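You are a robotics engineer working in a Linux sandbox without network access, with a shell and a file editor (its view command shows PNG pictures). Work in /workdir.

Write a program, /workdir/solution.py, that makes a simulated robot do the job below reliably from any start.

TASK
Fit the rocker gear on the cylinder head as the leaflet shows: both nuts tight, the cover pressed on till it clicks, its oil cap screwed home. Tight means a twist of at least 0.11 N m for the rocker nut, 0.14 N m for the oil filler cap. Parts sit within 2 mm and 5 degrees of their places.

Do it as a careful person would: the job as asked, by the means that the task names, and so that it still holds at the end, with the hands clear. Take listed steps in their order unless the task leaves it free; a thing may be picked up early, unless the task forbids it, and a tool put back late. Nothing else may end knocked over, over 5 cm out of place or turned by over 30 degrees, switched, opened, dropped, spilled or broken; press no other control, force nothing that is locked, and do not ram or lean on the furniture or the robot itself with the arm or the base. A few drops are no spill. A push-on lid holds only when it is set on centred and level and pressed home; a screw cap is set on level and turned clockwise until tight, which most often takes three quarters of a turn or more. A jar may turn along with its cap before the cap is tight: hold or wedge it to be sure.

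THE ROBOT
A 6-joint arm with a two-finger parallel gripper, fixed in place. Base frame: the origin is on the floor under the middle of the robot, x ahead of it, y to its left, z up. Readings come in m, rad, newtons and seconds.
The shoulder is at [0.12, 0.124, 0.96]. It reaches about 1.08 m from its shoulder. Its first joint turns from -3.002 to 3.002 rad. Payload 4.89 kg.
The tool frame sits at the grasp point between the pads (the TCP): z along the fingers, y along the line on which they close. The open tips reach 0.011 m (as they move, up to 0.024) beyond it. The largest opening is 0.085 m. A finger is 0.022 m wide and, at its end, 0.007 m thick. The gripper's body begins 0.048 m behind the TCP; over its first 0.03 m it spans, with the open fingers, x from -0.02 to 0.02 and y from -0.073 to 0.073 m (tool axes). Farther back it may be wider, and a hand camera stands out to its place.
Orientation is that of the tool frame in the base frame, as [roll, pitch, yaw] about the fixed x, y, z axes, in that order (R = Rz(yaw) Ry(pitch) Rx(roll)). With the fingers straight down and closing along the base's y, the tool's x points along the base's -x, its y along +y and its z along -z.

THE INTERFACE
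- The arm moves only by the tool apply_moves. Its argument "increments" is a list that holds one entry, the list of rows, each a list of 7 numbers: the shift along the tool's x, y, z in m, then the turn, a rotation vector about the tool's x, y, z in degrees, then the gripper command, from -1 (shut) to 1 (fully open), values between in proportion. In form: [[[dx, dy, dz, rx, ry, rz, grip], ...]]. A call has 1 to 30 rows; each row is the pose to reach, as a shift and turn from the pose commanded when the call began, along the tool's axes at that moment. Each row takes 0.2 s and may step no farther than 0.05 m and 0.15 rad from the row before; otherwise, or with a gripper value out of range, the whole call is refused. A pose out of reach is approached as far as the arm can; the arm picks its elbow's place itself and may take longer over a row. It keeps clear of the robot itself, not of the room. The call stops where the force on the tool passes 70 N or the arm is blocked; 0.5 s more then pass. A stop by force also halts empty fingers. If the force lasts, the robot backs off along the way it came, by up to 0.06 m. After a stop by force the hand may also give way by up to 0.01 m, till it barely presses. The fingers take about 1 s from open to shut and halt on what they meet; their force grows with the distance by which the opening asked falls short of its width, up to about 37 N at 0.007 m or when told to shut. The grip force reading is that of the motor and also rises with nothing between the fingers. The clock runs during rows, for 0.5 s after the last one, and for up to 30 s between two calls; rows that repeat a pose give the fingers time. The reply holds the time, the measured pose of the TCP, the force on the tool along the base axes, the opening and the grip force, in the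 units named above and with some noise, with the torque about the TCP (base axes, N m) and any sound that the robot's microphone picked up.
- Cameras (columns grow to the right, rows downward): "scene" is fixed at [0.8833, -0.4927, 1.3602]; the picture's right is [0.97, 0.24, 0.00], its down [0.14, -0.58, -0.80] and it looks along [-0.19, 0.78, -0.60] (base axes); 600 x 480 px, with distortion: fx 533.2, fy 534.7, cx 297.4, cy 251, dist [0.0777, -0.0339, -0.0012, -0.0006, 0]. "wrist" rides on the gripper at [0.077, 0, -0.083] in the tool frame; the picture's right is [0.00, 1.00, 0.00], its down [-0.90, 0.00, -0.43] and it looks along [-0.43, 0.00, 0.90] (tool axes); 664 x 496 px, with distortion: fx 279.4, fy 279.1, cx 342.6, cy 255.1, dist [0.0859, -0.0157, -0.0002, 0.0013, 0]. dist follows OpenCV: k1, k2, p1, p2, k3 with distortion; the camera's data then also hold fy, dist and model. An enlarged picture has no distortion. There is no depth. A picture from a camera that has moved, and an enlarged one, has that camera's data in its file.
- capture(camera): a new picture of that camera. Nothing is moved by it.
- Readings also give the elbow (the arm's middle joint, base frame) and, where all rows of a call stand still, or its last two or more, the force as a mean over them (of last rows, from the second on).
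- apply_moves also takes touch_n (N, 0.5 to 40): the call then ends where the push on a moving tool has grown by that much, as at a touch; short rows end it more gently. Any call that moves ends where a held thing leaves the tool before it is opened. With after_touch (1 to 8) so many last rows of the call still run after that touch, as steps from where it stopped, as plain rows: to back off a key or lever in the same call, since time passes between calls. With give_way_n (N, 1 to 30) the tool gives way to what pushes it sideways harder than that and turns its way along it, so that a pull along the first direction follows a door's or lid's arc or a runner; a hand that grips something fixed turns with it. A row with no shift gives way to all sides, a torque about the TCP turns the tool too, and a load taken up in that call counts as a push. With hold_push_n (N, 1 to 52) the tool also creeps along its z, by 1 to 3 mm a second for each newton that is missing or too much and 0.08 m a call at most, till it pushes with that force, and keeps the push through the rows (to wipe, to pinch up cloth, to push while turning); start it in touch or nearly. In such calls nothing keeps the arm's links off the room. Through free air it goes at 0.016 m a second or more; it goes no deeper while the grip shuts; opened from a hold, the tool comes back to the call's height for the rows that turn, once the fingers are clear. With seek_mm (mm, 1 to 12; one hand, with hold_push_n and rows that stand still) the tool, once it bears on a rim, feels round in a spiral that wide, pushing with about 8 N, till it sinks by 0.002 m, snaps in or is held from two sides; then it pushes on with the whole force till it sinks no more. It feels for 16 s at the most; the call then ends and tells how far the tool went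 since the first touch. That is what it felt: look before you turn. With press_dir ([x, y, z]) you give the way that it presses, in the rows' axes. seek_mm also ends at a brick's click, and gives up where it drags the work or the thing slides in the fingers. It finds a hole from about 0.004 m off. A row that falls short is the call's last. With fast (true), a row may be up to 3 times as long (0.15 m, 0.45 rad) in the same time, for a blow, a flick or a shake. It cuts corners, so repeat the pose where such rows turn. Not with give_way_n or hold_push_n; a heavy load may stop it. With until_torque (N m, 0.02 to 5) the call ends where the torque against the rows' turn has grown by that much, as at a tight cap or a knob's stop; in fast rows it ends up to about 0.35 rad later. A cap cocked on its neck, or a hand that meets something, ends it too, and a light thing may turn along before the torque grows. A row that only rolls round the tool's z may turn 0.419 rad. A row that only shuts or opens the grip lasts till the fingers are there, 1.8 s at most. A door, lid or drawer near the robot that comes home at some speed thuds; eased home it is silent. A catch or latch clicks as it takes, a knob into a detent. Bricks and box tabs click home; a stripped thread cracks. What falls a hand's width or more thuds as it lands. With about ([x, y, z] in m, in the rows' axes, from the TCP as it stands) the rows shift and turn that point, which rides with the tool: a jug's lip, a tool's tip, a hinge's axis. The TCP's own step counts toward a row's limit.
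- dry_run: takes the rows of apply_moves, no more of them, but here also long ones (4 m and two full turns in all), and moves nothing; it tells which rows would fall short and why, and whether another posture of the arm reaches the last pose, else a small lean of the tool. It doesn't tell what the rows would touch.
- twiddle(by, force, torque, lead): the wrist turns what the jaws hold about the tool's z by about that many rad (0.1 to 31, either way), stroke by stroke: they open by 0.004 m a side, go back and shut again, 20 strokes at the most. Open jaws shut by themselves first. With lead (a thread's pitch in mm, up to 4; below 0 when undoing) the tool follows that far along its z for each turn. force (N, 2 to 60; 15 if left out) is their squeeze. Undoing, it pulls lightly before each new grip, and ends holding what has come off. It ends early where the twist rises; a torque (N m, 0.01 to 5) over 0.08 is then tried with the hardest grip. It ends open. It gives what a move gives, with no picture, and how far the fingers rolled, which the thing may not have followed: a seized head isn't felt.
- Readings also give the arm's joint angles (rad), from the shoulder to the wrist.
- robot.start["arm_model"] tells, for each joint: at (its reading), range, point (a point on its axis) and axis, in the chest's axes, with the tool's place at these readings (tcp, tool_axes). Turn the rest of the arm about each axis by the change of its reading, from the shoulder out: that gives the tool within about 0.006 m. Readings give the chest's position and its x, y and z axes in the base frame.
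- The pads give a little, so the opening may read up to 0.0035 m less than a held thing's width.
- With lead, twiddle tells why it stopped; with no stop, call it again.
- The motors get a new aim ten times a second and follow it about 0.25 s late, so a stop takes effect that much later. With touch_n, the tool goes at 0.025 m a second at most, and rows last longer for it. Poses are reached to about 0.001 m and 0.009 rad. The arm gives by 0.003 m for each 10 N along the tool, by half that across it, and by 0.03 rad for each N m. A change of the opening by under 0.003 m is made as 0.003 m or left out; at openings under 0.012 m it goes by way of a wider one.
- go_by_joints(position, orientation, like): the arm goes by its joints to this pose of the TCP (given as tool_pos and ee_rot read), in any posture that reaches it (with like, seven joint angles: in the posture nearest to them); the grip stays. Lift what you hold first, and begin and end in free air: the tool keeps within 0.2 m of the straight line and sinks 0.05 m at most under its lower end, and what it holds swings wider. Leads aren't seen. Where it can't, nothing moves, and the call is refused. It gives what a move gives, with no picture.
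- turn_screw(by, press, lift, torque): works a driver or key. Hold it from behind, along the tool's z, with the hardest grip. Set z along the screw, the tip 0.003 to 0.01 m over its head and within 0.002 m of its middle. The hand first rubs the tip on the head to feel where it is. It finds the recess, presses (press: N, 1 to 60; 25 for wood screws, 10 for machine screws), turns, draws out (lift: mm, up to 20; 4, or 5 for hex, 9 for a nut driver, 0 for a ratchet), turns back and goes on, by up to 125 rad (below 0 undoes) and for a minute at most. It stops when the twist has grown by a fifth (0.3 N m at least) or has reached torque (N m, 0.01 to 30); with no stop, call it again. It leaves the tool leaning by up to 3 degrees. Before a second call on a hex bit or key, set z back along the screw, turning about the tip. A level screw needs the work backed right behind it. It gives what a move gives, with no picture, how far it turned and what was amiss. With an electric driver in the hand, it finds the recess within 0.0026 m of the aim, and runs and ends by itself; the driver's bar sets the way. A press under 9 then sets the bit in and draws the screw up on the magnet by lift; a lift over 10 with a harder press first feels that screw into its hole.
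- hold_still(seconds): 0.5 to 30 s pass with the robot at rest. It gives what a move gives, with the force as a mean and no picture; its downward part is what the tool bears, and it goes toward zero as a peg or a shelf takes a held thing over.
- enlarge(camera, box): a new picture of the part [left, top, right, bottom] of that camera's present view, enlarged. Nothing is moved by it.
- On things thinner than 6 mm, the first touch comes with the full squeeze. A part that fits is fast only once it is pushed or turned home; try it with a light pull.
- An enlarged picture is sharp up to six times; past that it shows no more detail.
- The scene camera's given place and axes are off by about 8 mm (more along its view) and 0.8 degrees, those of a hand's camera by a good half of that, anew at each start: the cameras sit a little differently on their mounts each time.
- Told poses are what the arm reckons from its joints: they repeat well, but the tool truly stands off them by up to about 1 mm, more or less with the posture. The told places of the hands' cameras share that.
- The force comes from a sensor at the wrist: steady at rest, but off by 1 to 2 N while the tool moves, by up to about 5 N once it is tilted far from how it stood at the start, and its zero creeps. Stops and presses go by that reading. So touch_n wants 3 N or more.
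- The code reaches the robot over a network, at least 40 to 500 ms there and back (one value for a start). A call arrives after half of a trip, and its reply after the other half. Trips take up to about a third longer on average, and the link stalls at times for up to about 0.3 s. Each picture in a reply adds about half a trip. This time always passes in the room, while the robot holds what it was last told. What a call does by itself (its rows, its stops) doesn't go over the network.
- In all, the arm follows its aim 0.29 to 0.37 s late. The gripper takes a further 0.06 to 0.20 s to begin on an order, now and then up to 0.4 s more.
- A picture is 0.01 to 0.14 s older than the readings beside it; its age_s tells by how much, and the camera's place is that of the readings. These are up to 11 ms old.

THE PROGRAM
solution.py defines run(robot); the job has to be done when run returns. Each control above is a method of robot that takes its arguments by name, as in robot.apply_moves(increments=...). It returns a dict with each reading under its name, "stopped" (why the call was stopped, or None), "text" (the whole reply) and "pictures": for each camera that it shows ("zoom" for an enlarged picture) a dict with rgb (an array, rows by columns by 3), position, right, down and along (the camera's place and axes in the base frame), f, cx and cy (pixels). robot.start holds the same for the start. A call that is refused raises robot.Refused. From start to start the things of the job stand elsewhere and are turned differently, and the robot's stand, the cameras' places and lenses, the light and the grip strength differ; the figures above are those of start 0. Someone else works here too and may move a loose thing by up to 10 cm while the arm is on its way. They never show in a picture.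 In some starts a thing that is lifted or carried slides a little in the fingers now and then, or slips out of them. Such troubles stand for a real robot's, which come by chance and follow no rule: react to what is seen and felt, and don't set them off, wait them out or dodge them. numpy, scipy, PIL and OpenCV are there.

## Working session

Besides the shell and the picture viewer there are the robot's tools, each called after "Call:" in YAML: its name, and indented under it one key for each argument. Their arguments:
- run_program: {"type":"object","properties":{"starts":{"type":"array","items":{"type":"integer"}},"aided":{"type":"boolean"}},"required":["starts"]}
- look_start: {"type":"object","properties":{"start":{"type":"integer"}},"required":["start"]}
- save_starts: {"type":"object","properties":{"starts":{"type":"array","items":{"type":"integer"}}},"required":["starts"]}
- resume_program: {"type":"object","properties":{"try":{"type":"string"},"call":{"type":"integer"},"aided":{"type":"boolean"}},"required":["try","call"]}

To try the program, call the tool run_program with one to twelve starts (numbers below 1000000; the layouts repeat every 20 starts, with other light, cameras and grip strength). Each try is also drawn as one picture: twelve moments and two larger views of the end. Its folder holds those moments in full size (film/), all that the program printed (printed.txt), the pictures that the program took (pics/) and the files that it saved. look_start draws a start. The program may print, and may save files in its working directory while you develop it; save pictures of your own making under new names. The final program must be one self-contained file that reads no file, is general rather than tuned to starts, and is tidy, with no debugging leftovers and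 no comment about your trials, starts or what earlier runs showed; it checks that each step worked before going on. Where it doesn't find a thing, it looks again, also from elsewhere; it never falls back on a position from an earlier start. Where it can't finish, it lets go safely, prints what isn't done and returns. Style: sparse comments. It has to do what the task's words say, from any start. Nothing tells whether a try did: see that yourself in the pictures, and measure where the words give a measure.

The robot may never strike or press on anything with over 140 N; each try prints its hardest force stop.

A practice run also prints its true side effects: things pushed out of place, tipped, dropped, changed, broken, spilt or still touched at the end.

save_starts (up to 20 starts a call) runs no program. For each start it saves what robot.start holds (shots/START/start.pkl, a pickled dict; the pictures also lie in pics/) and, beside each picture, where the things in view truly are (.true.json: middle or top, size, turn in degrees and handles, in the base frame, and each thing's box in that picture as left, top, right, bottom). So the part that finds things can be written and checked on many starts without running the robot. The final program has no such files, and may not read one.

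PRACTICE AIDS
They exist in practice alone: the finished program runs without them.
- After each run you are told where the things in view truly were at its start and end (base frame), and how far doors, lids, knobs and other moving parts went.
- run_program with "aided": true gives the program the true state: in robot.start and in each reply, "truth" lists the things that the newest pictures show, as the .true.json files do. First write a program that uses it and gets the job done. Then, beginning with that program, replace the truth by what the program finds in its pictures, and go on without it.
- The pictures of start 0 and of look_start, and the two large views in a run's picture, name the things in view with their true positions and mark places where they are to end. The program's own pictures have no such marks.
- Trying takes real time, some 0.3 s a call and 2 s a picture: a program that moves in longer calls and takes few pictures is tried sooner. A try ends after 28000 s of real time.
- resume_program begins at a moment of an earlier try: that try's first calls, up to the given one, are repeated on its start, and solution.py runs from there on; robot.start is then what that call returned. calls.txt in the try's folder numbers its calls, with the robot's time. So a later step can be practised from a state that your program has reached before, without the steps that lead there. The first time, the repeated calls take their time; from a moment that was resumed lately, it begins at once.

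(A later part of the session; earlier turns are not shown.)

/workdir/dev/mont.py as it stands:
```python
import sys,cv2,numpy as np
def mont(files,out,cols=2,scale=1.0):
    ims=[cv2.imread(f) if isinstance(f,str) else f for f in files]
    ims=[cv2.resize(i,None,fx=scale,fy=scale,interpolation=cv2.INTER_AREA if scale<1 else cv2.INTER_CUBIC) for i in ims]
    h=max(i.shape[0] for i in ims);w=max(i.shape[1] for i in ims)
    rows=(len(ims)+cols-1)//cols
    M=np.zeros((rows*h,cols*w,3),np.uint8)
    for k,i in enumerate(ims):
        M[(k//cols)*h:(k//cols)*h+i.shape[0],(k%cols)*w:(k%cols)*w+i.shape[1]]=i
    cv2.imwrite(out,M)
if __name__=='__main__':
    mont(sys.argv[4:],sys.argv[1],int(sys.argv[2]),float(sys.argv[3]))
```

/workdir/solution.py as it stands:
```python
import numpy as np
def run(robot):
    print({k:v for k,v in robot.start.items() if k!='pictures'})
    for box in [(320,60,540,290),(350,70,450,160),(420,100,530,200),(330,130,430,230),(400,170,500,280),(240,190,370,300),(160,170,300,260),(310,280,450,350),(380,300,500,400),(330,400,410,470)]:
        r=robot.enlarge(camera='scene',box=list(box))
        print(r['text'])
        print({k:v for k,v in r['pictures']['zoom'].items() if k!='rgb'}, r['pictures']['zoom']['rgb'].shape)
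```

View /tmp/m1.png

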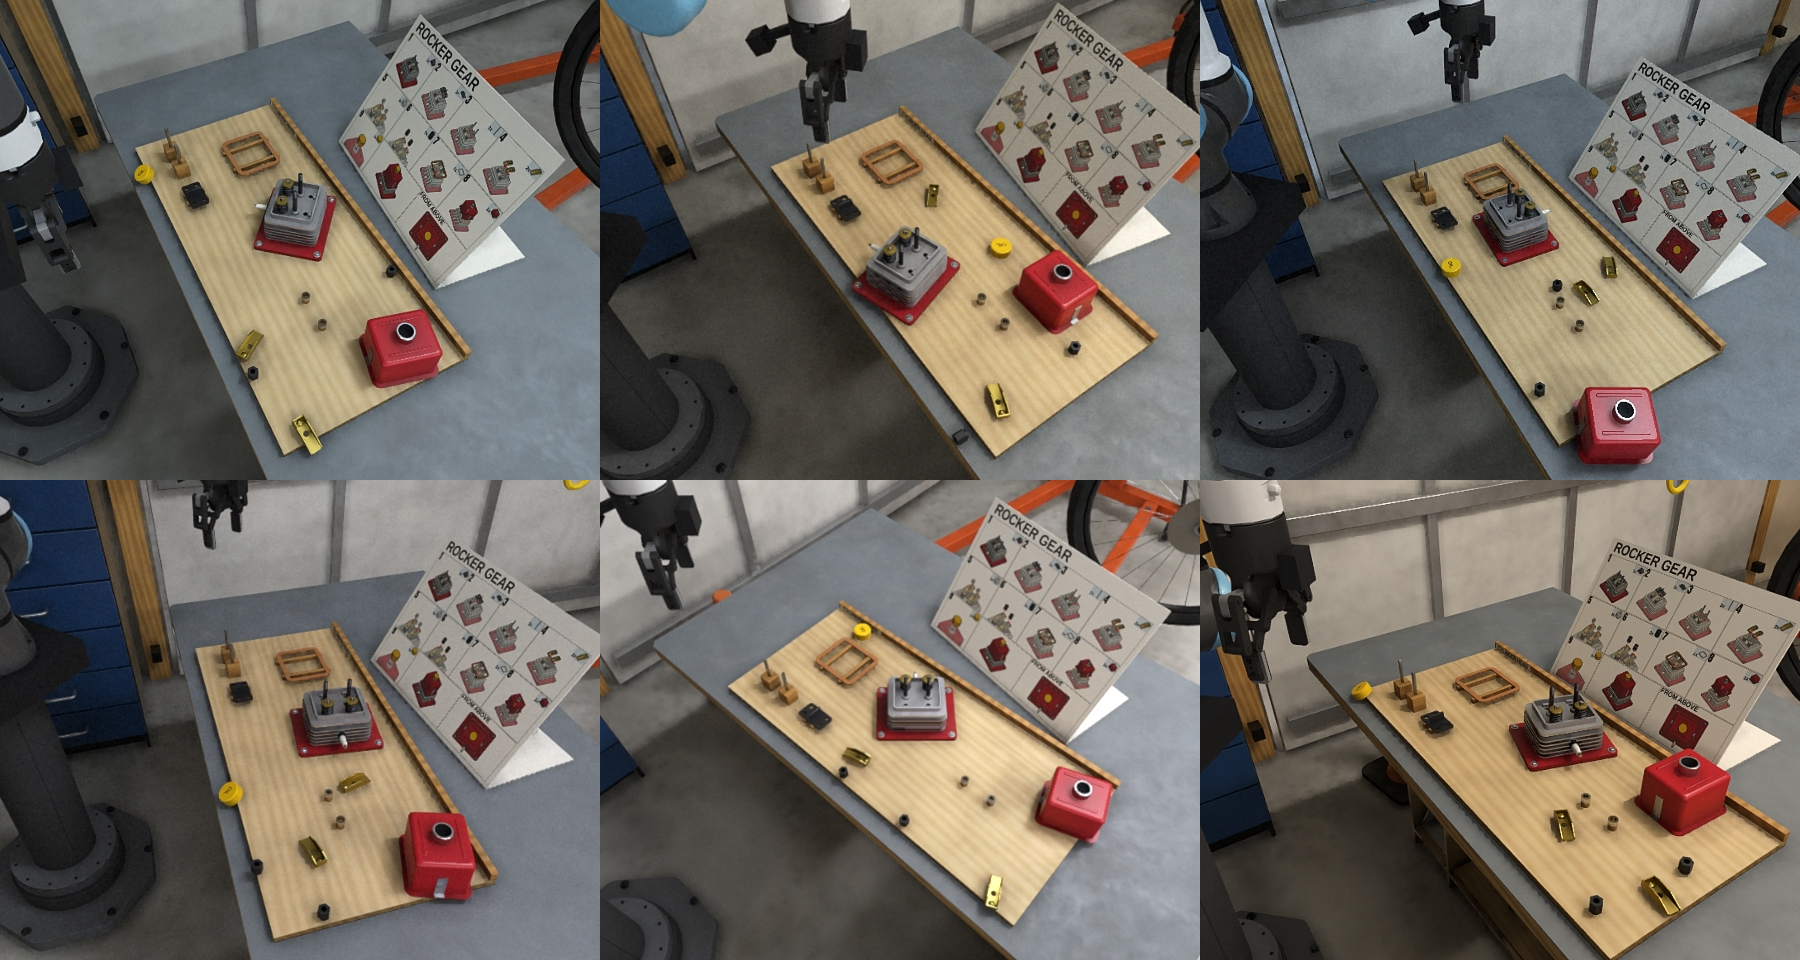

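View /tmp/m2.png

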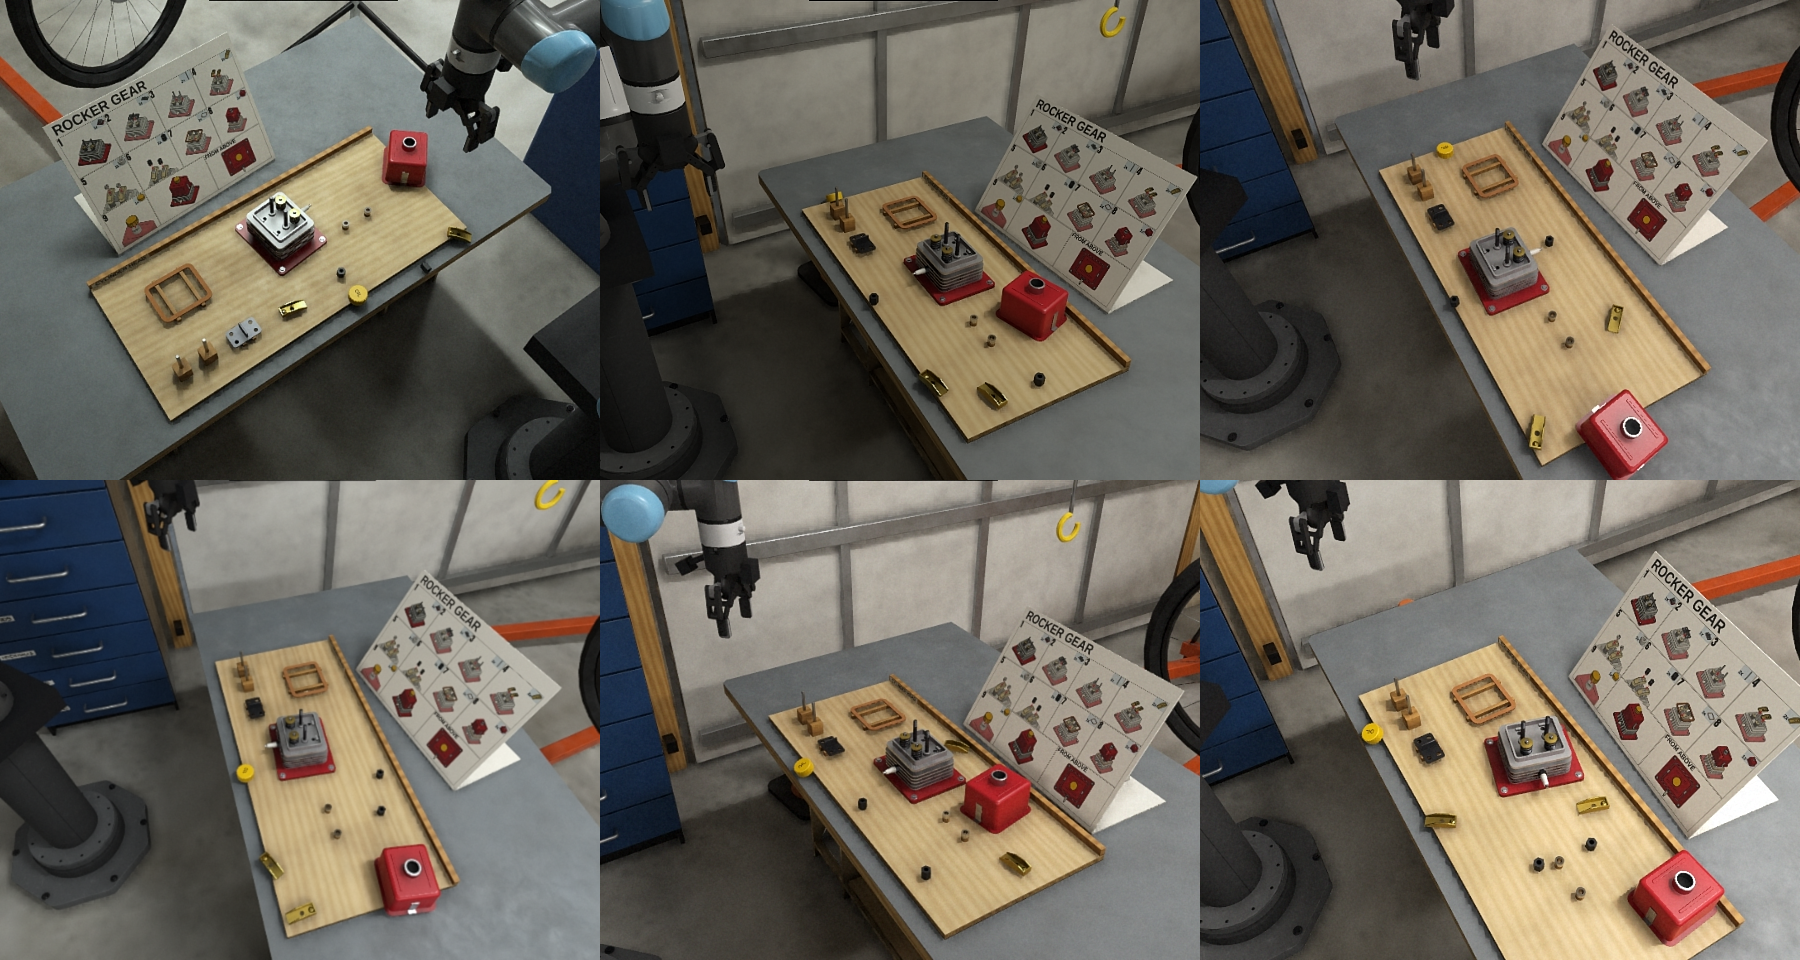

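View /tmp/m3.png

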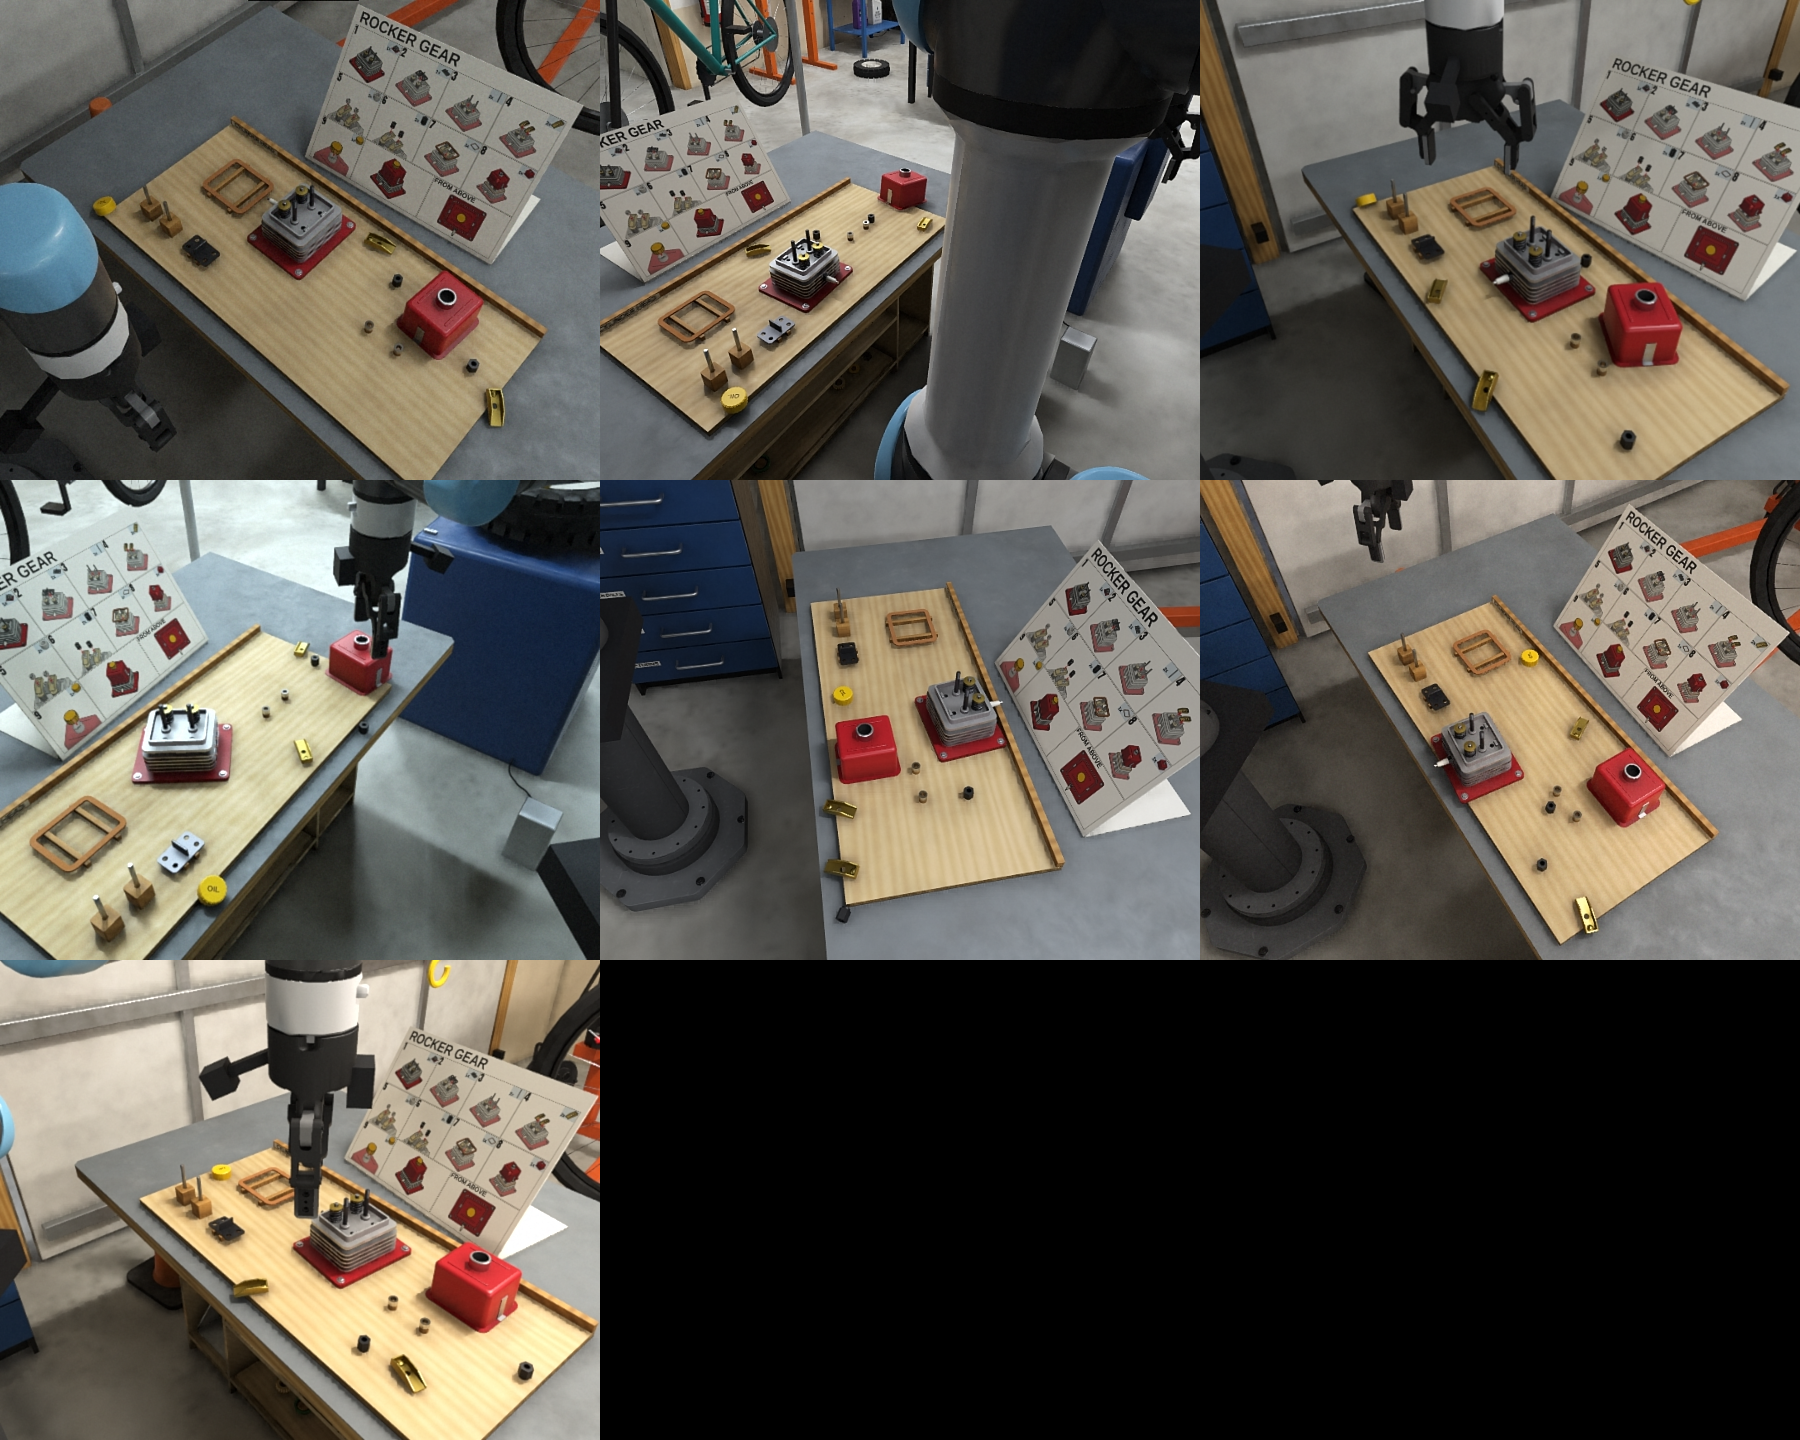

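```bash
cd /workdir; cat > dev/base0.py <<'EOF'
import numpy as np, pickle, time
from scipy.spatial.transform import Rotation as Rot
def down(yaw, pitch=0.0):
    c,s=np.cos(yaw),np.sin(yaw)
    R=np.array([[c,s,0],[s,-c,0],[0,0,-1.0]])
    return R@Rot.from_rotvec([0,pitch,0]).as_matrix()
class Arm:
    def __init__(s,robot):
        s.r=robot; s.last=robot.start; s.grip=1.0; s.log=[]
        s.take(robot.start); s.cp,s.cR=s.p.copy(),s.R.copy()
    def take(s,r):
        s.last=r
        if 'tool_pos' in r:
            s.p=np.array(r['tool_pos']); s.R=Rot.from_euler('xyz',r['ee_rot']).as_matrix(); s.q=r['joint angles']
        return r
    def go(s,p,R,step=0.04,hold=1,**kw):
        p=np.array(p,float)
        while True:
            d=s.cR.T@(p-s.cp); w=Rot.from_matrix(s.cR.T@R).as_rotvec()
            n=max(1,int(np.ceil(max(np.linalg.norm(d)/step,np.linalg.norm(w)/0.14))))
            m=min(n,28)
            rows=[[*(d*k/n),*np.degrees(w*k/n),s.grip] for k in range(1,m+1)]
            rows+= [rows[-1]]*hold
            r=s.take(s.r.apply_moves(increments=[[[float(v) for v in x] for x in rows]],**kw))
            s.cp=s.cp+s.cR@(d*m/n); s.cR=s.cR@Rot.from_rotvec(w*m/n).as_matrix()
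            if r['stopped']:
                print('stopped',r['stopped']); s.cp,s.cR=s.p.copy(),s.R.copy(); return r
            if m==n: return r
    def shot(s,tag,pt=None,zoom=None):
        if pt is None:
            pic=s.r.capture(camera='wrist')['pictures']['wrist']; s.cam=pic
        else:
            c=s.cam; d=np.array(pt)-c['position']; x,y,z=d@c['right'],d@c['down'],d@c['along']
            x/=z;y/=z;r2=x*x+y*y;k=1+c['dist'][0]*r2+c['dist'][1]*r2*r2
            u,v=c['f']*x*k+c['cx'],c['fy']*y*k+c['cy']; H,W=c['rgb'].shape[:2]
            pic=s.r.enlarge(camera='wrist',box=[int(u-W/2/zoom),int(v-H/2/zoom),int(u+W/2/zoom),int(v+H/2/zoom)])['pictures']['zoom']
        s.log.append(dict(tag=tag,pic=pic,p=s.p.copy(),R=s.R.copy(),q=s.q))
    def view(s,pt,yaw,dist,pitch=0.0):
        R=down(yaw,pitch)
        p=np.array(pt)-R@(np.array([0.077,0,-0.083])+dist*np.array([-0.30,0,0.954]))
        return s.go(p,R)
EOF
cat dev/base0.py > solution.py; cat >> solution.py <<'EOF'
def run(robot):
    a=Arm(robot)
    T={}
    for t in robot.start['truth']: T.setdefault(t['name'],[]).append(t)
    h=np.array(T['small cylinder head'][0]['centre']); h[2]=0.81
    t0=time.time()
    y0=np.radians(-45)
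    for k,(yaw,pitch,dist) in enumerate([(225,0,0.25),(225,0.3,0.22),(135,0.3,0.22),(135,0,0.22),(135,-0.3,0.24),(90,-0.1,0.22),(180,-0.4,0.24),(225,-0.4,0.24),(270,0,0.22),(315,0,0.22),(315,-0.4,0.24),(315,0.3,0.22),(225,0.7,0.26)]):
        r=a.view(h,np.radians(yaw),dist,pitch)
        print(k,r['text'].replace('\n',' | '),list(r.get('pictures',{})),a.cp-a.p,np.degrees(Rot.from_matrix(a.R.T@a.cR).as_rotvec()),time.time()-t0)
        a.shot('full%d'%k); a.shot('z%d'%k,h,2.5); a.shot('zz%d'%k,h,4.5)
    pickle.dump(a.log,open('log.pkl','wb'))
EOF
```

```text
(no output)
```

Call:
run_program:
  starts: [0]
  aided: true

```text
start 0: the program ran to its end; ended at 33 s after 52 calls; force stops 0; side effects: none; picture: runs/003_start0/film.png
truly, at the start (base frame, m): small cylinder head middle [0.701, 0.305, 0.79], turned -45.0 degrees; pushrod guide plate middle [0.506, 0.343, 0.751], turned -45.0 degrees; pushrod middle [0.41, 0.438, 0.772], turned -45.0 degrees; rocker arm middle [0.875, -0.051, 0.736], turned 10.0 degrees; rocker pivot ball middle [0.788, 0.18, 0.745], turned -45.0 degrees; pushrod middle [0.449, 0.4, 0.772], turned -45.0 degrees; rocker arm middle [0.781, 0.395, 0.74], turned 53.0 degrees; rocker pivot ball middle [0.831, 0.138, 0.745], turned -45.0 degrees; cork cover gasket middle [0.569, 0.491, 0.743], turned -45.0 degrees; rocker nut middle [0.833, 0.182, 0.741], turned 59.0 degrees; rocker nut middle [0.957, 0.238, 0.741], turned 14.0 degrees; rocker cover middle [0.965, 0.108, 0.774], turned 27.0 degrees; oil filler cap middle [0.614, 0.2, 0.74], turned -159.0 degrees
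truly, at the end (base frame, m): small cylinder head middle [0.701, 0.305, 0.79], turned -45.0 degrees; pushrod guide plate middle [0.506, 0.343, 0.751], turned -45.0 degrees; pushrod middle [0.41, 0.438, 0.772], turned -45.0 degrees; rocker arm middle [0.875, -0.051, 0.736], turned 10.0 degrees; rocker pivot ball middle [0.788, 0.18, 0.745], turned -45.0 degrees; pushrod middle [0.449, 0.4, 0.772], turned -45.0 degrees; rocker arm middle [0.781, 0.395, 0.74], turned 53.0 degrees; rocker pivot ball middle [0.831, 0.138, 0.745], turned -45.0 degrees; cork cover gasket middle [0.569, 0.491, 0.743], turned -45.0 degrees; rocker nut middle [0.833, 0.182, 0.741], turned 59.0 degrees; rocker nut middle [0.957, 0.238, 0.741], turned 14.0 degrees; rocker cover middle [0.965, 0.108, 0.774], turned 27.0 degrees; oil filler cap middle [0.614, 0.2, 0.74], turned -159.0 degrees; cylinder head board middle [0.697, 0.301, 0.741], turned -45.0 degrees; cylinder head leaflet middle [0.889, 0.544, 0.853], turned -44.0 degrees
1, -0.0, 0.9598] | chest axes: [[1.0, 0.0, 0.0], [0.0, 1.0, 0.0], [0.0, 0.0, 1.0]] [] [-4.e-04 -3.e-04 -2.e-05] [ 0.20583215  0.1146124  -0.01146375] 31.190685272216797
9 time: 25.8 | tool_pos: [0.6933, 0.3135, 0.9368] | ee_rot: [3.14, 0.004, -0.785] | force: [-0.4, 0.3, 0.6] | moment: [-0.03, -0.04, 0.02] | opening: 0.0853 | grip_force: 0.1 | joint angles: [0.269, 0.567, 0.0, 1.367, 1.93, 1.569, -2.087] | elbow: [0.2779, 0.0669, 1.3189] | joints allow a turn about the tool's z of: [5.061, -0.873] | chest position: [0.0001, -0.0, 0.9598] | chest axes: [[1.0, 0.0, 0.0], [0.0, 1.0, 0.0], [0.0, 0.0, 1.0]] [] [-7.81745931e-05 -7.21825407e-04  8.00000000e-05] [0.09129783 0.2291649  0.02299555] 34.66516065597534
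10 time: 27.6 | tool_pos: [0.7378, 0.2684, 0.947] | ee_rot: [-3.138, 0.396, -0.784] | force: [0.6, 1.4, 0.4] | moment: [-0.19, 0.08, 0.08] | opening: 0.0853 | grip_force: 0.0 | joint angles: [0.091, 0.716, 0.0, 1.072, 1.529, 1.269, -2.307] | elbow: [0.3369, 0.032, 1.2808] | joints allow a turn about the tool's z of: [5.236, -0.698] | chest position: [0.0001, -0.0, 0.9598] | chest axes: [[1.0, -0.0001, 0.0], [0.0001, 1.0, 0.0], [0.0, 0.0, 1.0]] [] [ 0.00013515 -0.00033515 -0.00061485] [-0.17479534 -0.22905014  0.07425904] 37.580567359924316
11 time: 29.8 | tool_pos: [0.6666, 0.3394, 0.9284] | ee_rot: [-3.14, -0.302, -0.783] | force: [-0.9, -0.7, 1.2] | moment: [0.13, -0.08, 0.04] | opening: 0.0853 | grip_force: 0.0 | joint angles: [0.414, 0.536, 0.0, 1.506, 2.155, 1.85, -1.962] | elbow: [0.2561, 0.0939, 1.3259] | joints allow a turn about the tool's z of: [4.887, -1.047] | chest position: [-0.0, 0.0001, 0.9598] | chest axes: [[1.0, 0.0001, 0.0001], [-0.0001, 1.0, -0.0001], [-0.0001, 0.0001, 1.0]] [] [ 0.00045583 -0.00045583 -0.00043763] [-0.13198936 -0.11448699  0.13131825] 40.63929319381714
12 time: 32.7 | tool_pos: [0.7429, 0.3667, 0.9338] | ee_rot: [3.063, -0.585, -1.855] | force: [0.4, -0.3, 0.9] | moment: [0.09, 0.03, 0.01] | opening: 0.0853 | grip_force: 0.1 | joint angles: [0.433, 1.286, 0.0, 0.023, 0.841, 1.943, -0.74] | elbow: [0.4268, 0.178, 1.0791] | out of reach, approached as far as the arm can: row 9 (row 9: joint 3 at its end (1 is at the shoulder); short by 0.007 m and 0.07 rad) | joints allow a turn about the tool's z of: [3.665, -2.269] | chest position: [0.0001, -0.0, 0.9598] | chest axes: [[1.0, 0.0, 0.0], [0.0, 1.0, 0.0], [0.0, 0.0, 1.0]] [] [0.03273996 0.01293996 0.00307377] [-12.77847474   5.53224378  23.19844892] 44.56091523170471
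```

```bash
cd /workdir; ls runs/003_start0 runs/003_start0/pics | head -30; cut -c1-130 runs/003_start0/printed.txt; grep -o 'chest axes.*' runs/003_start0/printed.txt | cut -c60-; head -20 runs/003_start0/calls.txt; cat > /tmp/a.py <<'EOF'
import pickle,sys
sys.path.insert(0,'dev')
from mont import mont
L=pickle.load(open('runs/003_start0/log.pkl','rb'))
mont([l['pic']['rgb'][...,::-1] for l in L if l['tag'] in ('z0','z1','z2','z4','z6','z9')],'/tmp/m1.png',3)
mont([l['pic']['rgb'][...,::-1] for l in L if l['tag'] in ('zz0','zz1','zz2','zz4','zz6','zz9')],'/tmp/m2.png',3)
mont([l['pic']['rgb'][...,::-1] for l in L if l['tag'] in ('full0','full1')],'/tmp/m3.png',3)
print({k:v for k,v in L[0]['pic'].items() if k!='rgb'})
EOF
python3 /tmp/a.py
```

```text
runs/003_start0:
calls.txt
film
film.png
log.pkl
pics
printed.txt
solution.py

runs/003_start0/pics:
000_scene.json
000_scene.png
000_wrist.json
000_wrist.png
002_wrist.json
002_wrist.png
003_zoom.json
003_zoom.png
004_zoom.json
004_zoom.png
007_wrist.json
007_wrist.png
008_zoom.json
008_zoom.png
009_zoom.json
009_zoom.png
011_wrist.json
011_wrist.png
012_zoom.json
012_zoom.png
0 time: 3.3 | tool_pos: [0.7027, 0.3067, 0.9656] | ee_rot: [-3.138, 0.002, -2.356] | force: [-0.1, 0.4, 0.1] | moment: [-0.07, -0.
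1 time: 5.1 | tool_pos: [0.7353, 0.3392, 0.9283] | ee_rot: [3.14, -0.3, -2.358] | force: [1.1, -0.3, 0.5] | moment: [0.03, 0.12, 0
2 time: 8.8 | tool_pos: [0.735, 0.2713, 0.9285] | ee_rot: [-3.14, -0.299, 2.356] | force: [0.7, 1.0, 0.7] | moment: [-0.16, 0.08, 
3 time: 10.6 | tool_pos: [0.709, 0.2974, 0.9374] | ee_rot: [3.134, 0.002, 2.351] | force: [0.0, 0.3, 0.9] | moment: [-0.05, 0.01, 
4 time: 12.4 | tool_pos: [0.674, 0.3322, 0.9515] | ee_rot: [3.136, 0.3, 2.352] | force: [-0.9, 0.1, 0.6] | moment: [-0.02, -0.1, 0
5 time: 14.8 | tool_pos: [0.7011, 0.3069, 0.9372] | ee_rot: [-3.138, 0.101, 1.567] | force: [-0.3, 0.2, 0.7] | moment: [-0.04, -0.
6 time: 18.4 | tool_pos: [0.6487, 0.3052, 0.9463] | ee_rot: [-3.14, 0.405, -3.14] | force: [-1.2, -0.7, 0.5] | moment: [0.1, -0.13
7 time: 20.8 | tool_pos: [0.6642, 0.268, 0.9468] | ee_rot: [-3.137, 0.403, -2.36] | force: [-1.8, 0.8, 0.4] | moment: [-0.13, -0.2
8 time: 23.4 | tool_pos: [0.7014, 0.3163, 0.9369] | ee_rot: [3.138, 0.002, -1.571] | force: [-0.2, 0.1, 0.5] | moment: [-0.05, -0.
9 time: 25.8 | tool_pos: [0.6933, 0.3135, 0.9368] | ee_rot: [3.14, 0.004, -0.785] | force: [-0.4, 0.3, 0.6] | moment: [-0.03, -0.0
10 time: 27.6 | tool_pos: [0.7378, 0.2684, 0.947] | ee_rot: [-3.138, 0.396, -0.784] | force: [0.6, 1.4, 0.4] | moment: [-0.19, 0.0
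11 time: 29.8 | tool_pos: [0.6666, 0.3394, 0.9284] | ee_rot: [-3.14, -0.302, -0.783] | force: [-0.9, -0.7, 1.2] | moment: [0.13, -
12 time: 32.7 | tool_pos: [0.7429, 0.3667, 0.9338] | ee_rot: [3.063, -0.585, -1.855] | force: [0.4, -0.3, 0.9] | moment: [0.09, 0.
 0.0, 1.0]] [] [-2.85786438e-04 -2.85786438e-04 -1.00000000e-04] [-0.20583268  0.11461145  0.01093761] 1.7900280952453613
.0]] [] [-0.00035583 -0.00025583 -0.00033763] [ 1.21823308e-01  7.86991805e-05 -9.88277230e-02] 4.709108114242554
.0]] [] [-5.58302658e-05 -2.44169734e-04 -5.37628533e-04] [-0.08796452  0.05728729 -0.01069303] 9.208424806594849
 0.0, 1.0]] [] [-0.00022183 -0.00017817 -0.00052   ] [ 0.43472826  0.11572062 -0.29718581] 11.984445333480835
 0.0, 1.0]] [] [-1.22810825e-04 -7.71891748e-05 -5.81485014e-04] [ 0.24941366  0.00064202 -0.22959203] 15.123374700546265
 0.0, 1.0]] [] [-1.00000000e-04 -1.78181914e-04  1.44296074e-04] [-0.22766695  0.0569069  -0.21651868] 19.85783839225769
.0]] [] [ 6.58037266e-05 -2.00000000e-04  8.51543962e-05] [-0.05550674  0.28654561  0.08373179] 23.864951372146606
.0]] [] [-1.35154395e-04  6.48456053e-05 -4.14845604e-04] [-0.34834902  0.17142605 -0.20109477] 27.671956300735474
.0]] [] [-4.e-04 -3.e-04 -2.e-05] [ 0.20583215  0.1146124  -0.01146375] 31.190685272216797
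.0]] [] [-7.81745931e-05 -7.21825407e-04  8.00000000e-05] [0.09129783 0.2291649  0.02299555] 34.66516065597534
 0.0, 1.0]] [] [ 0.00013515 -0.00033515 -0.00061485] [-0.17479534 -0.22905014  0.07425904] 37.580567359924316
, [-0.0001, 0.0001, 1.0]] [] [ 0.00045583 -0.00045583 -0.00043763] [-0.13198936 -0.11448699  0.13131825] 40.63929319381714
.0]] [] [0.03273996 0.01293996 0.00307377] [-12.77847474   5.53224378  23.19844892] 44.56091523170471
1 3.3 s apply_moves
2 3.4 s capture
3 3.5 s enlarge
4 3.6 s enlarge
5 5.1 s apply_moves
6 5.2 s capture
7 5.3 s enlarge
8 5.4 s enlarge
9 8.8 s apply_moves
10 8.8 s capture
11 8.9 s enlarge
12 9.0 s enlarge
13 10.6 s apply_moves
14 10.6 s capture
15 10.7 s enlarge
16 10.8 s enlarge
17 12.4 s apply_moves
18 12.4 s capture
19 12.5 s enlarge
20 12.6 s enlarge
{'position': array([0.647 , 0.2537, 1.048 ]), 'right': array([-0.7066,  0.7076, -0.0042]), 'down': array([0.6369, 0.6386, 0.4319]), 'along': array([ 0.3083,  0.3026, -0.9019]), 'f': 279.4, 'cx': 342.6, 'cy': 255.1, 'fy': 279.1, 'dist': array([ 0.0859, -0.0157, -0.0002,  0.0013,  0.    ]), 'model': 'radial', 'age_s': 0.02}
```

View /tmp/m1.png

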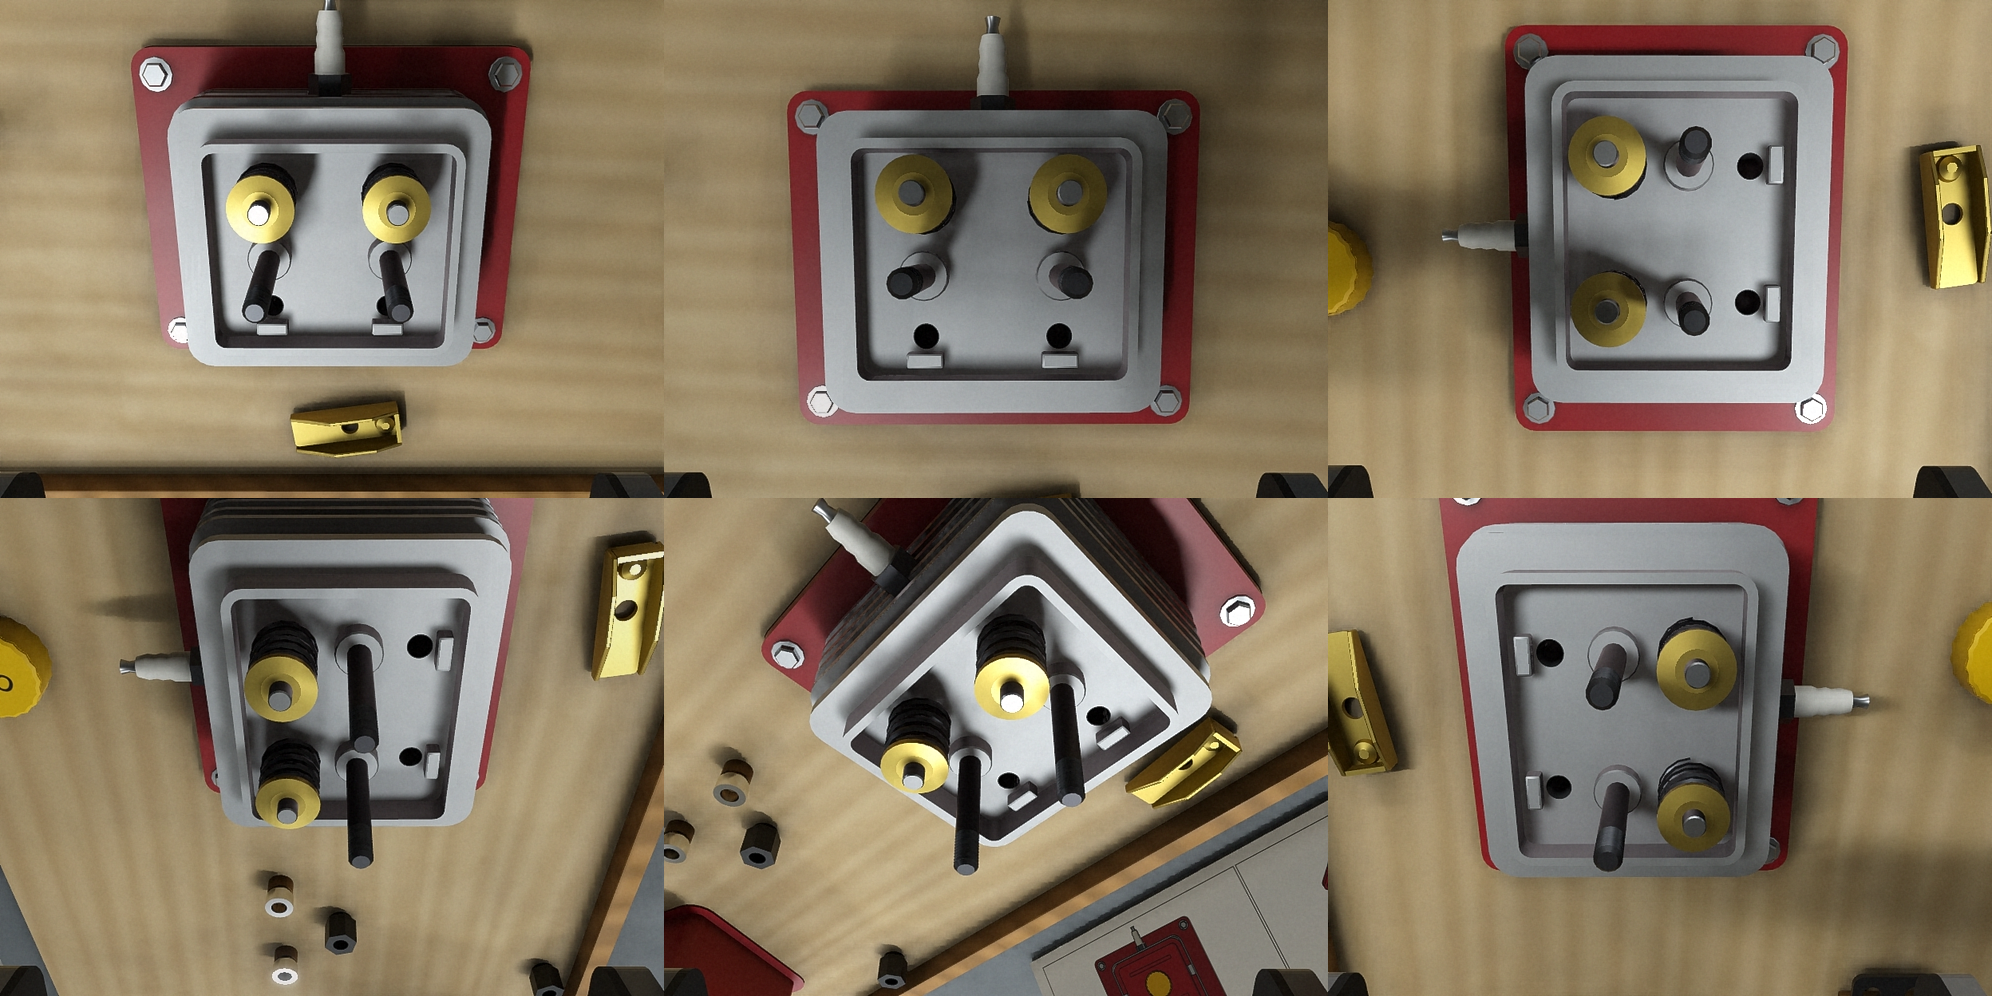

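```bash
cd /workdir; sed -i 's/def go(s,p,R,step=0.04,hold=1/def go(s,p,R,step=0.04,hold=4/; s/m=min(n,28)/m=min(n,25)/' dev/base0.py; cat dev/base0.py > solution.py; cat >> solution.py <<'EOF'
def run(robot):
    a=Arm(robot)
    T={}
    for t in robot.start['truth']: T.setdefault(t['name'],[]).append(t)
    def views(tag,c,L,zoom):
        for k,(yaw,pitch,dist) in enumerate(L):
            r=a.view(c,np.radians(yaw),dist,pitch)
            print(tag,k,a.p,a.cp-a.p,np.degrees(Rot.from_matrix(a.R.T@a.cR).as_rotvec()).round(2),'reach' in r['text'])
            a.shot('%s_full%d'%(tag,k)); a.shot('%s%d'%(tag,k),c,zoom)
    def up():
        a.go([a.cp[0],a.cp[1],1.0],a.cR)
    C=lambda n,i=0: np.array(T[n][i]['centre'])
    h=C('small cylinder head'); h[2]=0.81
    views('head',h,[(225,0,0.22),(225,0.3,0.22),(135,0.3,0.22),(135,-0.3,0.24),(90,-0.1,0.22),(180,-0.4,0.24),(225,-0.7,0.24),(270,0,0.22),(315,0,0.22),(315,-0.7,0.24),(315,0.3,0.22)],2.8)
    up()
    views('plate',C('pushrod guide plate'),[(315,0.3,0.17),(225,-0.5,0.18),(225,0.3,0.17),(135,-0.5,0.2),(135,0,0.18)],4)
    up()
    views('rod',C('pushrod',1)+[0,0,0.01],[(135,0.3,0.2),(225,-0.6,0.18),(180,0,0.2)],3.5)
    up()
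    views('gasket',C('cork cover gasket'),[(135,0.3,0.2),(225,0.3,0.2),(225,-0.4,0.24)],2.5)
    up()
    views('ball',C('rocker pivot ball',1),[(135,0.3,0.15),(225,-0.6,0.16),(180,0,0.16)],6)
    views('nut',C('rocker nut',0),[(180,0.3,0.16),(225,-0.5,0.18),(270,0,0.16)],6)
    up()
    views('arm',C('rocker arm',0),[(190,0.3,0.16),(190,-0.6,0.17),(100,0.3,0.16),(100,-0.3,0.17),(280,-0.2,0.17)],4.5)
    up()
    views('armb',C('rocker arm',1),[(233,0.3,0.2),(143,0.3,0.2),(143,-0.1,0.2),(323,-0.1,0.2)],5)
    up()
    views('cap',C('oil filler cap'),[(225,0.3,0.16),(225,-0.6,0.17),(180,0,0.17)],5)
    up()
    views('cover',C('rocker cover')+[0,0,0.01],[(207,0.2,0.22),(207,-0.7,0.24),(117,0.2,0.22),(117,-0.5,0.24)],2.2)
    up()
    views('leaf',np.array([0.86,0.49,0.85]),[(225,-0.5,0.36)],2)
    for i in (-1,0,1):
        for j in (-1,1):
            a.shot('leaf_%d_%d'%(i,j),np.array([0.86+i*0.075,0.49-i*0.075,0.85])+j*0.04*np.array([0.35,0.35,0.87]),4.5)
    a.go([0.8,0.0,0.95],down(np.radians(194)))
    a.log.append(dict(tag='grip0',pic=robot.enlarge(camera='scene',box=[100,0,500,330])['pictures']['zoom'],p=a.p,R=a.R))
    a.go([0.8,0.0,0.95],down(np.radians(104)))
    a.log.append(dict(tag='grip1',pic=robot.enlarge(camera='scene',box=[100,0,500,330])['pictures']['zoom'],p=a.p,R=a.R))
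    a.grip=-0.6;a.go([0.8,0.0,0.95],down(np.radians(104)),hold=8)
    a.log.append(dict(tag='grip2',pic=robot.enlarge(camera='scene',box=[100,0,500,330])['pictures']['zoom'],p=a.p,R=a.R))
    a.shot('closed')
    pickle.dump(a.log,open('log.pkl','wb'))
EOF
```

```text
(no output)
```

Call:
run_program:
  starts: [0]
  aided: true

```text
start 0: the program ran to its end; ended at 191 s after 157 calls; force stops 0; side effects: none; picture: runs/004_start0/film.png
truly, at the start (base frame, m): small cylinder head middle [0.701, 0.305, 0.79], turned -45.0 degrees; pushrod guide plate middle [0.506, 0.343, 0.751], turned -45.0 degrees; pushrod middle [0.41, 0.438, 0.772], turned -45.0 degrees; rocker arm middle [0.875, -0.051, 0.736], turned 10.0 degrees; rocker pivot ball middle [0.788, 0.18, 0.745], turned -45.0 degrees; pushrod middle [0.449, 0.4, 0.772], turned -45.0 degrees; rocker arm middle [0.781, 0.395, 0.74], turned 53.0 degrees; rocker pivot ball middle [0.831, 0.138, 0.745], turned -45.0 degrees; cork cover gasket middle [0.569, 0.491, 0.743], turned -45.0 degrees; rocker nut middle [0.833, 0.182, 0.741], turned 59.0 degrees; rocker nut middle [0.957, 0.238, 0.741], turned 14.0 degrees; rocker cover middle [0.965, 0.108, 0.774], turned 27.0 degrees; oil filler cap middle [0.614, 0.2, 0.74], turned -159.0 degrees
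truly, at the end (base frame, m): small cylinder head middle [0.701, 0.305, 0.79], turned -45.0 degrees; pushrod guide plate middle [0.506, 0.343, 0.751], turned -45.0 degrees; pushrod middle [0.41, 0.438, 0.772], turned -45.0 degrees; rocker arm middle [0.875, -0.051, 0.736], turned 10.0 degrees; rocker pivot ball middle [0.788, 0.18, 0.745], turned -45.0 degrees; pushrod middle [0.449, 0.4, 0.772], turned -45.0 degrees; rocker arm middle [0.781, 0.395, 0.74], turned 53.0 degrees; rocker pivot ball middle [0.831, 0.138, 0.745], turned -45.0 degrees; cork cover gasket middle [0.569, 0.491, 0.743], turned -45.0 degrees; rocker nut middle [0.833, 0.182, 0.741], turned 59.0 degrees; rocker nut middle [0.957, 0.238, 0.741], turned 14.0 degrees; rocker cover middle [0.965, 0.108, 0.774], turned 27.0 degrees; oil filler cap middle [0.614, 0.2, 0.74], turned -159.0 degrees; cylinder head board middle [0.697, 0.301, 0.741], turned -45.0 degrees
 -0.0002 -0.0007] [-0.09  0.11  0.09] False
gasket 0 [0.6035 0.4571 0.8413] [-0.00048972 -0.00011028 -0.00033857] [ 0.06 -0.    0.1 ] False
gasket 1 [0.6033 0.5251 0.8413] [-2.89720455e-04 -8.97204546e-05 -3.38569986e-04] [0.   0.06 0.07] False
gasket 2 [0.5321 0.4546 0.8795] [-3.51543947e-05 -5.35154395e-04 -1.14845604e-04] [ 0.17  0.   -0.1 ] False
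ball 0 [0.8654 0.1036 0.7931] [-0.00022445  0.00022445 -0.00014092] [ 0.03 -0.11  0.21] False
ball 1 [0.8206 0.1269 0.8195] [-0.00048023  0.00021977 -0.000649  ] [ 0.15  0.23 -0.08] False
ball 2 [0.8603 0.1379 0.8151] [-0.0003   0.0001  -0.00046] [ 0.21 -0.    0.32] False
nut 0 [0.881  0.1822 0.7994] [ 0.00028479 -0.0002     -0.00044045] [-0.18  0.11 -0.09] False
nut 1 [0.8172 0.1662 0.8306] [-4.00263167e-06 -4.00263167e-06 -7.14087721e-04] [-0.15  0.06  0.11] False
nut 2 [0.833  0.2111 0.8114] [ 0.0e+00 -1.0e-04 -7.6e-04] [-0.09 -0.   -0.01] False
arm 0 [ 0.9129 -0.0194  0.8131] [ 0.00965123 -0.02321544 -0.01914045] [-1.19  1.66  7.33] True
arm 1 [ 0.8439 -0.0411  0.8331] [ 0.00820355 -0.01393726 -0.01706922] [4.99 1.66 5.5 ] False
arm 2 [ 0.8807 -0.08    0.8113] [ 0.00268456 -0.01855123 -0.01734045] [-0.61 -1.02  7.23] False
arm 3 [ 0.8662 -0.0362  0.837 ] [ 0.00904996 -0.01621759 -0.01767293] [ 3.73 -1.02  6.39] False
arm 4 [ 0.8633 -0.0252  0.8365] [ 0.01000674 -0.01619705 -0.01773293] [-0.27  1.14  7.23] False
armb 0 [0.7402 0.4372 0.864 ] [ 0.06974598 -0.00378739 -0.02603857] [-2.48  1.8   6.79] False
armb 1 [0.7581 0.3717 0.8629] [ 0.06131261 -0.00564598 -0.02493857] [-0.29  0.39  7.47] False
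armb 2 [0.7213 0.3921 0.874 ] [ 0.06461403 -0.00080298 -0.02504138] [2.74 0.05 6.91] False
armb 3 [0.7106 0.3988 0.8731] [ 6.54859729e-02 -9.70150137e-05 -2.41413829e-02] [-1.27 -0.27  7.29] False
cap 0 [0.6061 0.2207 0.8158] [ 0.0420425   0.0134425  -0.01784045] [-2.26  2.02  6.88] False
cap 1 [0.5619 0.1636 0.8355] [ 0.03566     0.01996    -0.01546922] [4.02 2.   5.71] False
cap 2 [0.6017 0.1847 0.836 ] [ 0.0383   0.0153  -0.01682] [0.99 1.43 7.21] False
cover 0 [0.9069 0.1563 0.9427] [ 0.09016545 -0.03196184 -0.03653452] [-0.22  3.83  3.25] True
cover 1 [0.7983 0.0939 0.9272] [ 0.08632604 -0.02685258 -0.02834255] [2.1  3.61 2.24] False
cover 2 [0.8938 0.1075 0.9404] [ 0.08753816 -0.03156545 -0.03423452] [ 3.15 -0.31  4.09] False
cover 3 [0.8423 0.195  0.9491] [ 0.0929232  -0.02855974 -0.03461092] [ 4.59 -0.15  1.1 ] False
leaf 0 [0.6397 0.3947 1.0943] [ 0.11277264 -0.01222736 -0.03060459] [0.69 3.87 3.13] False
```

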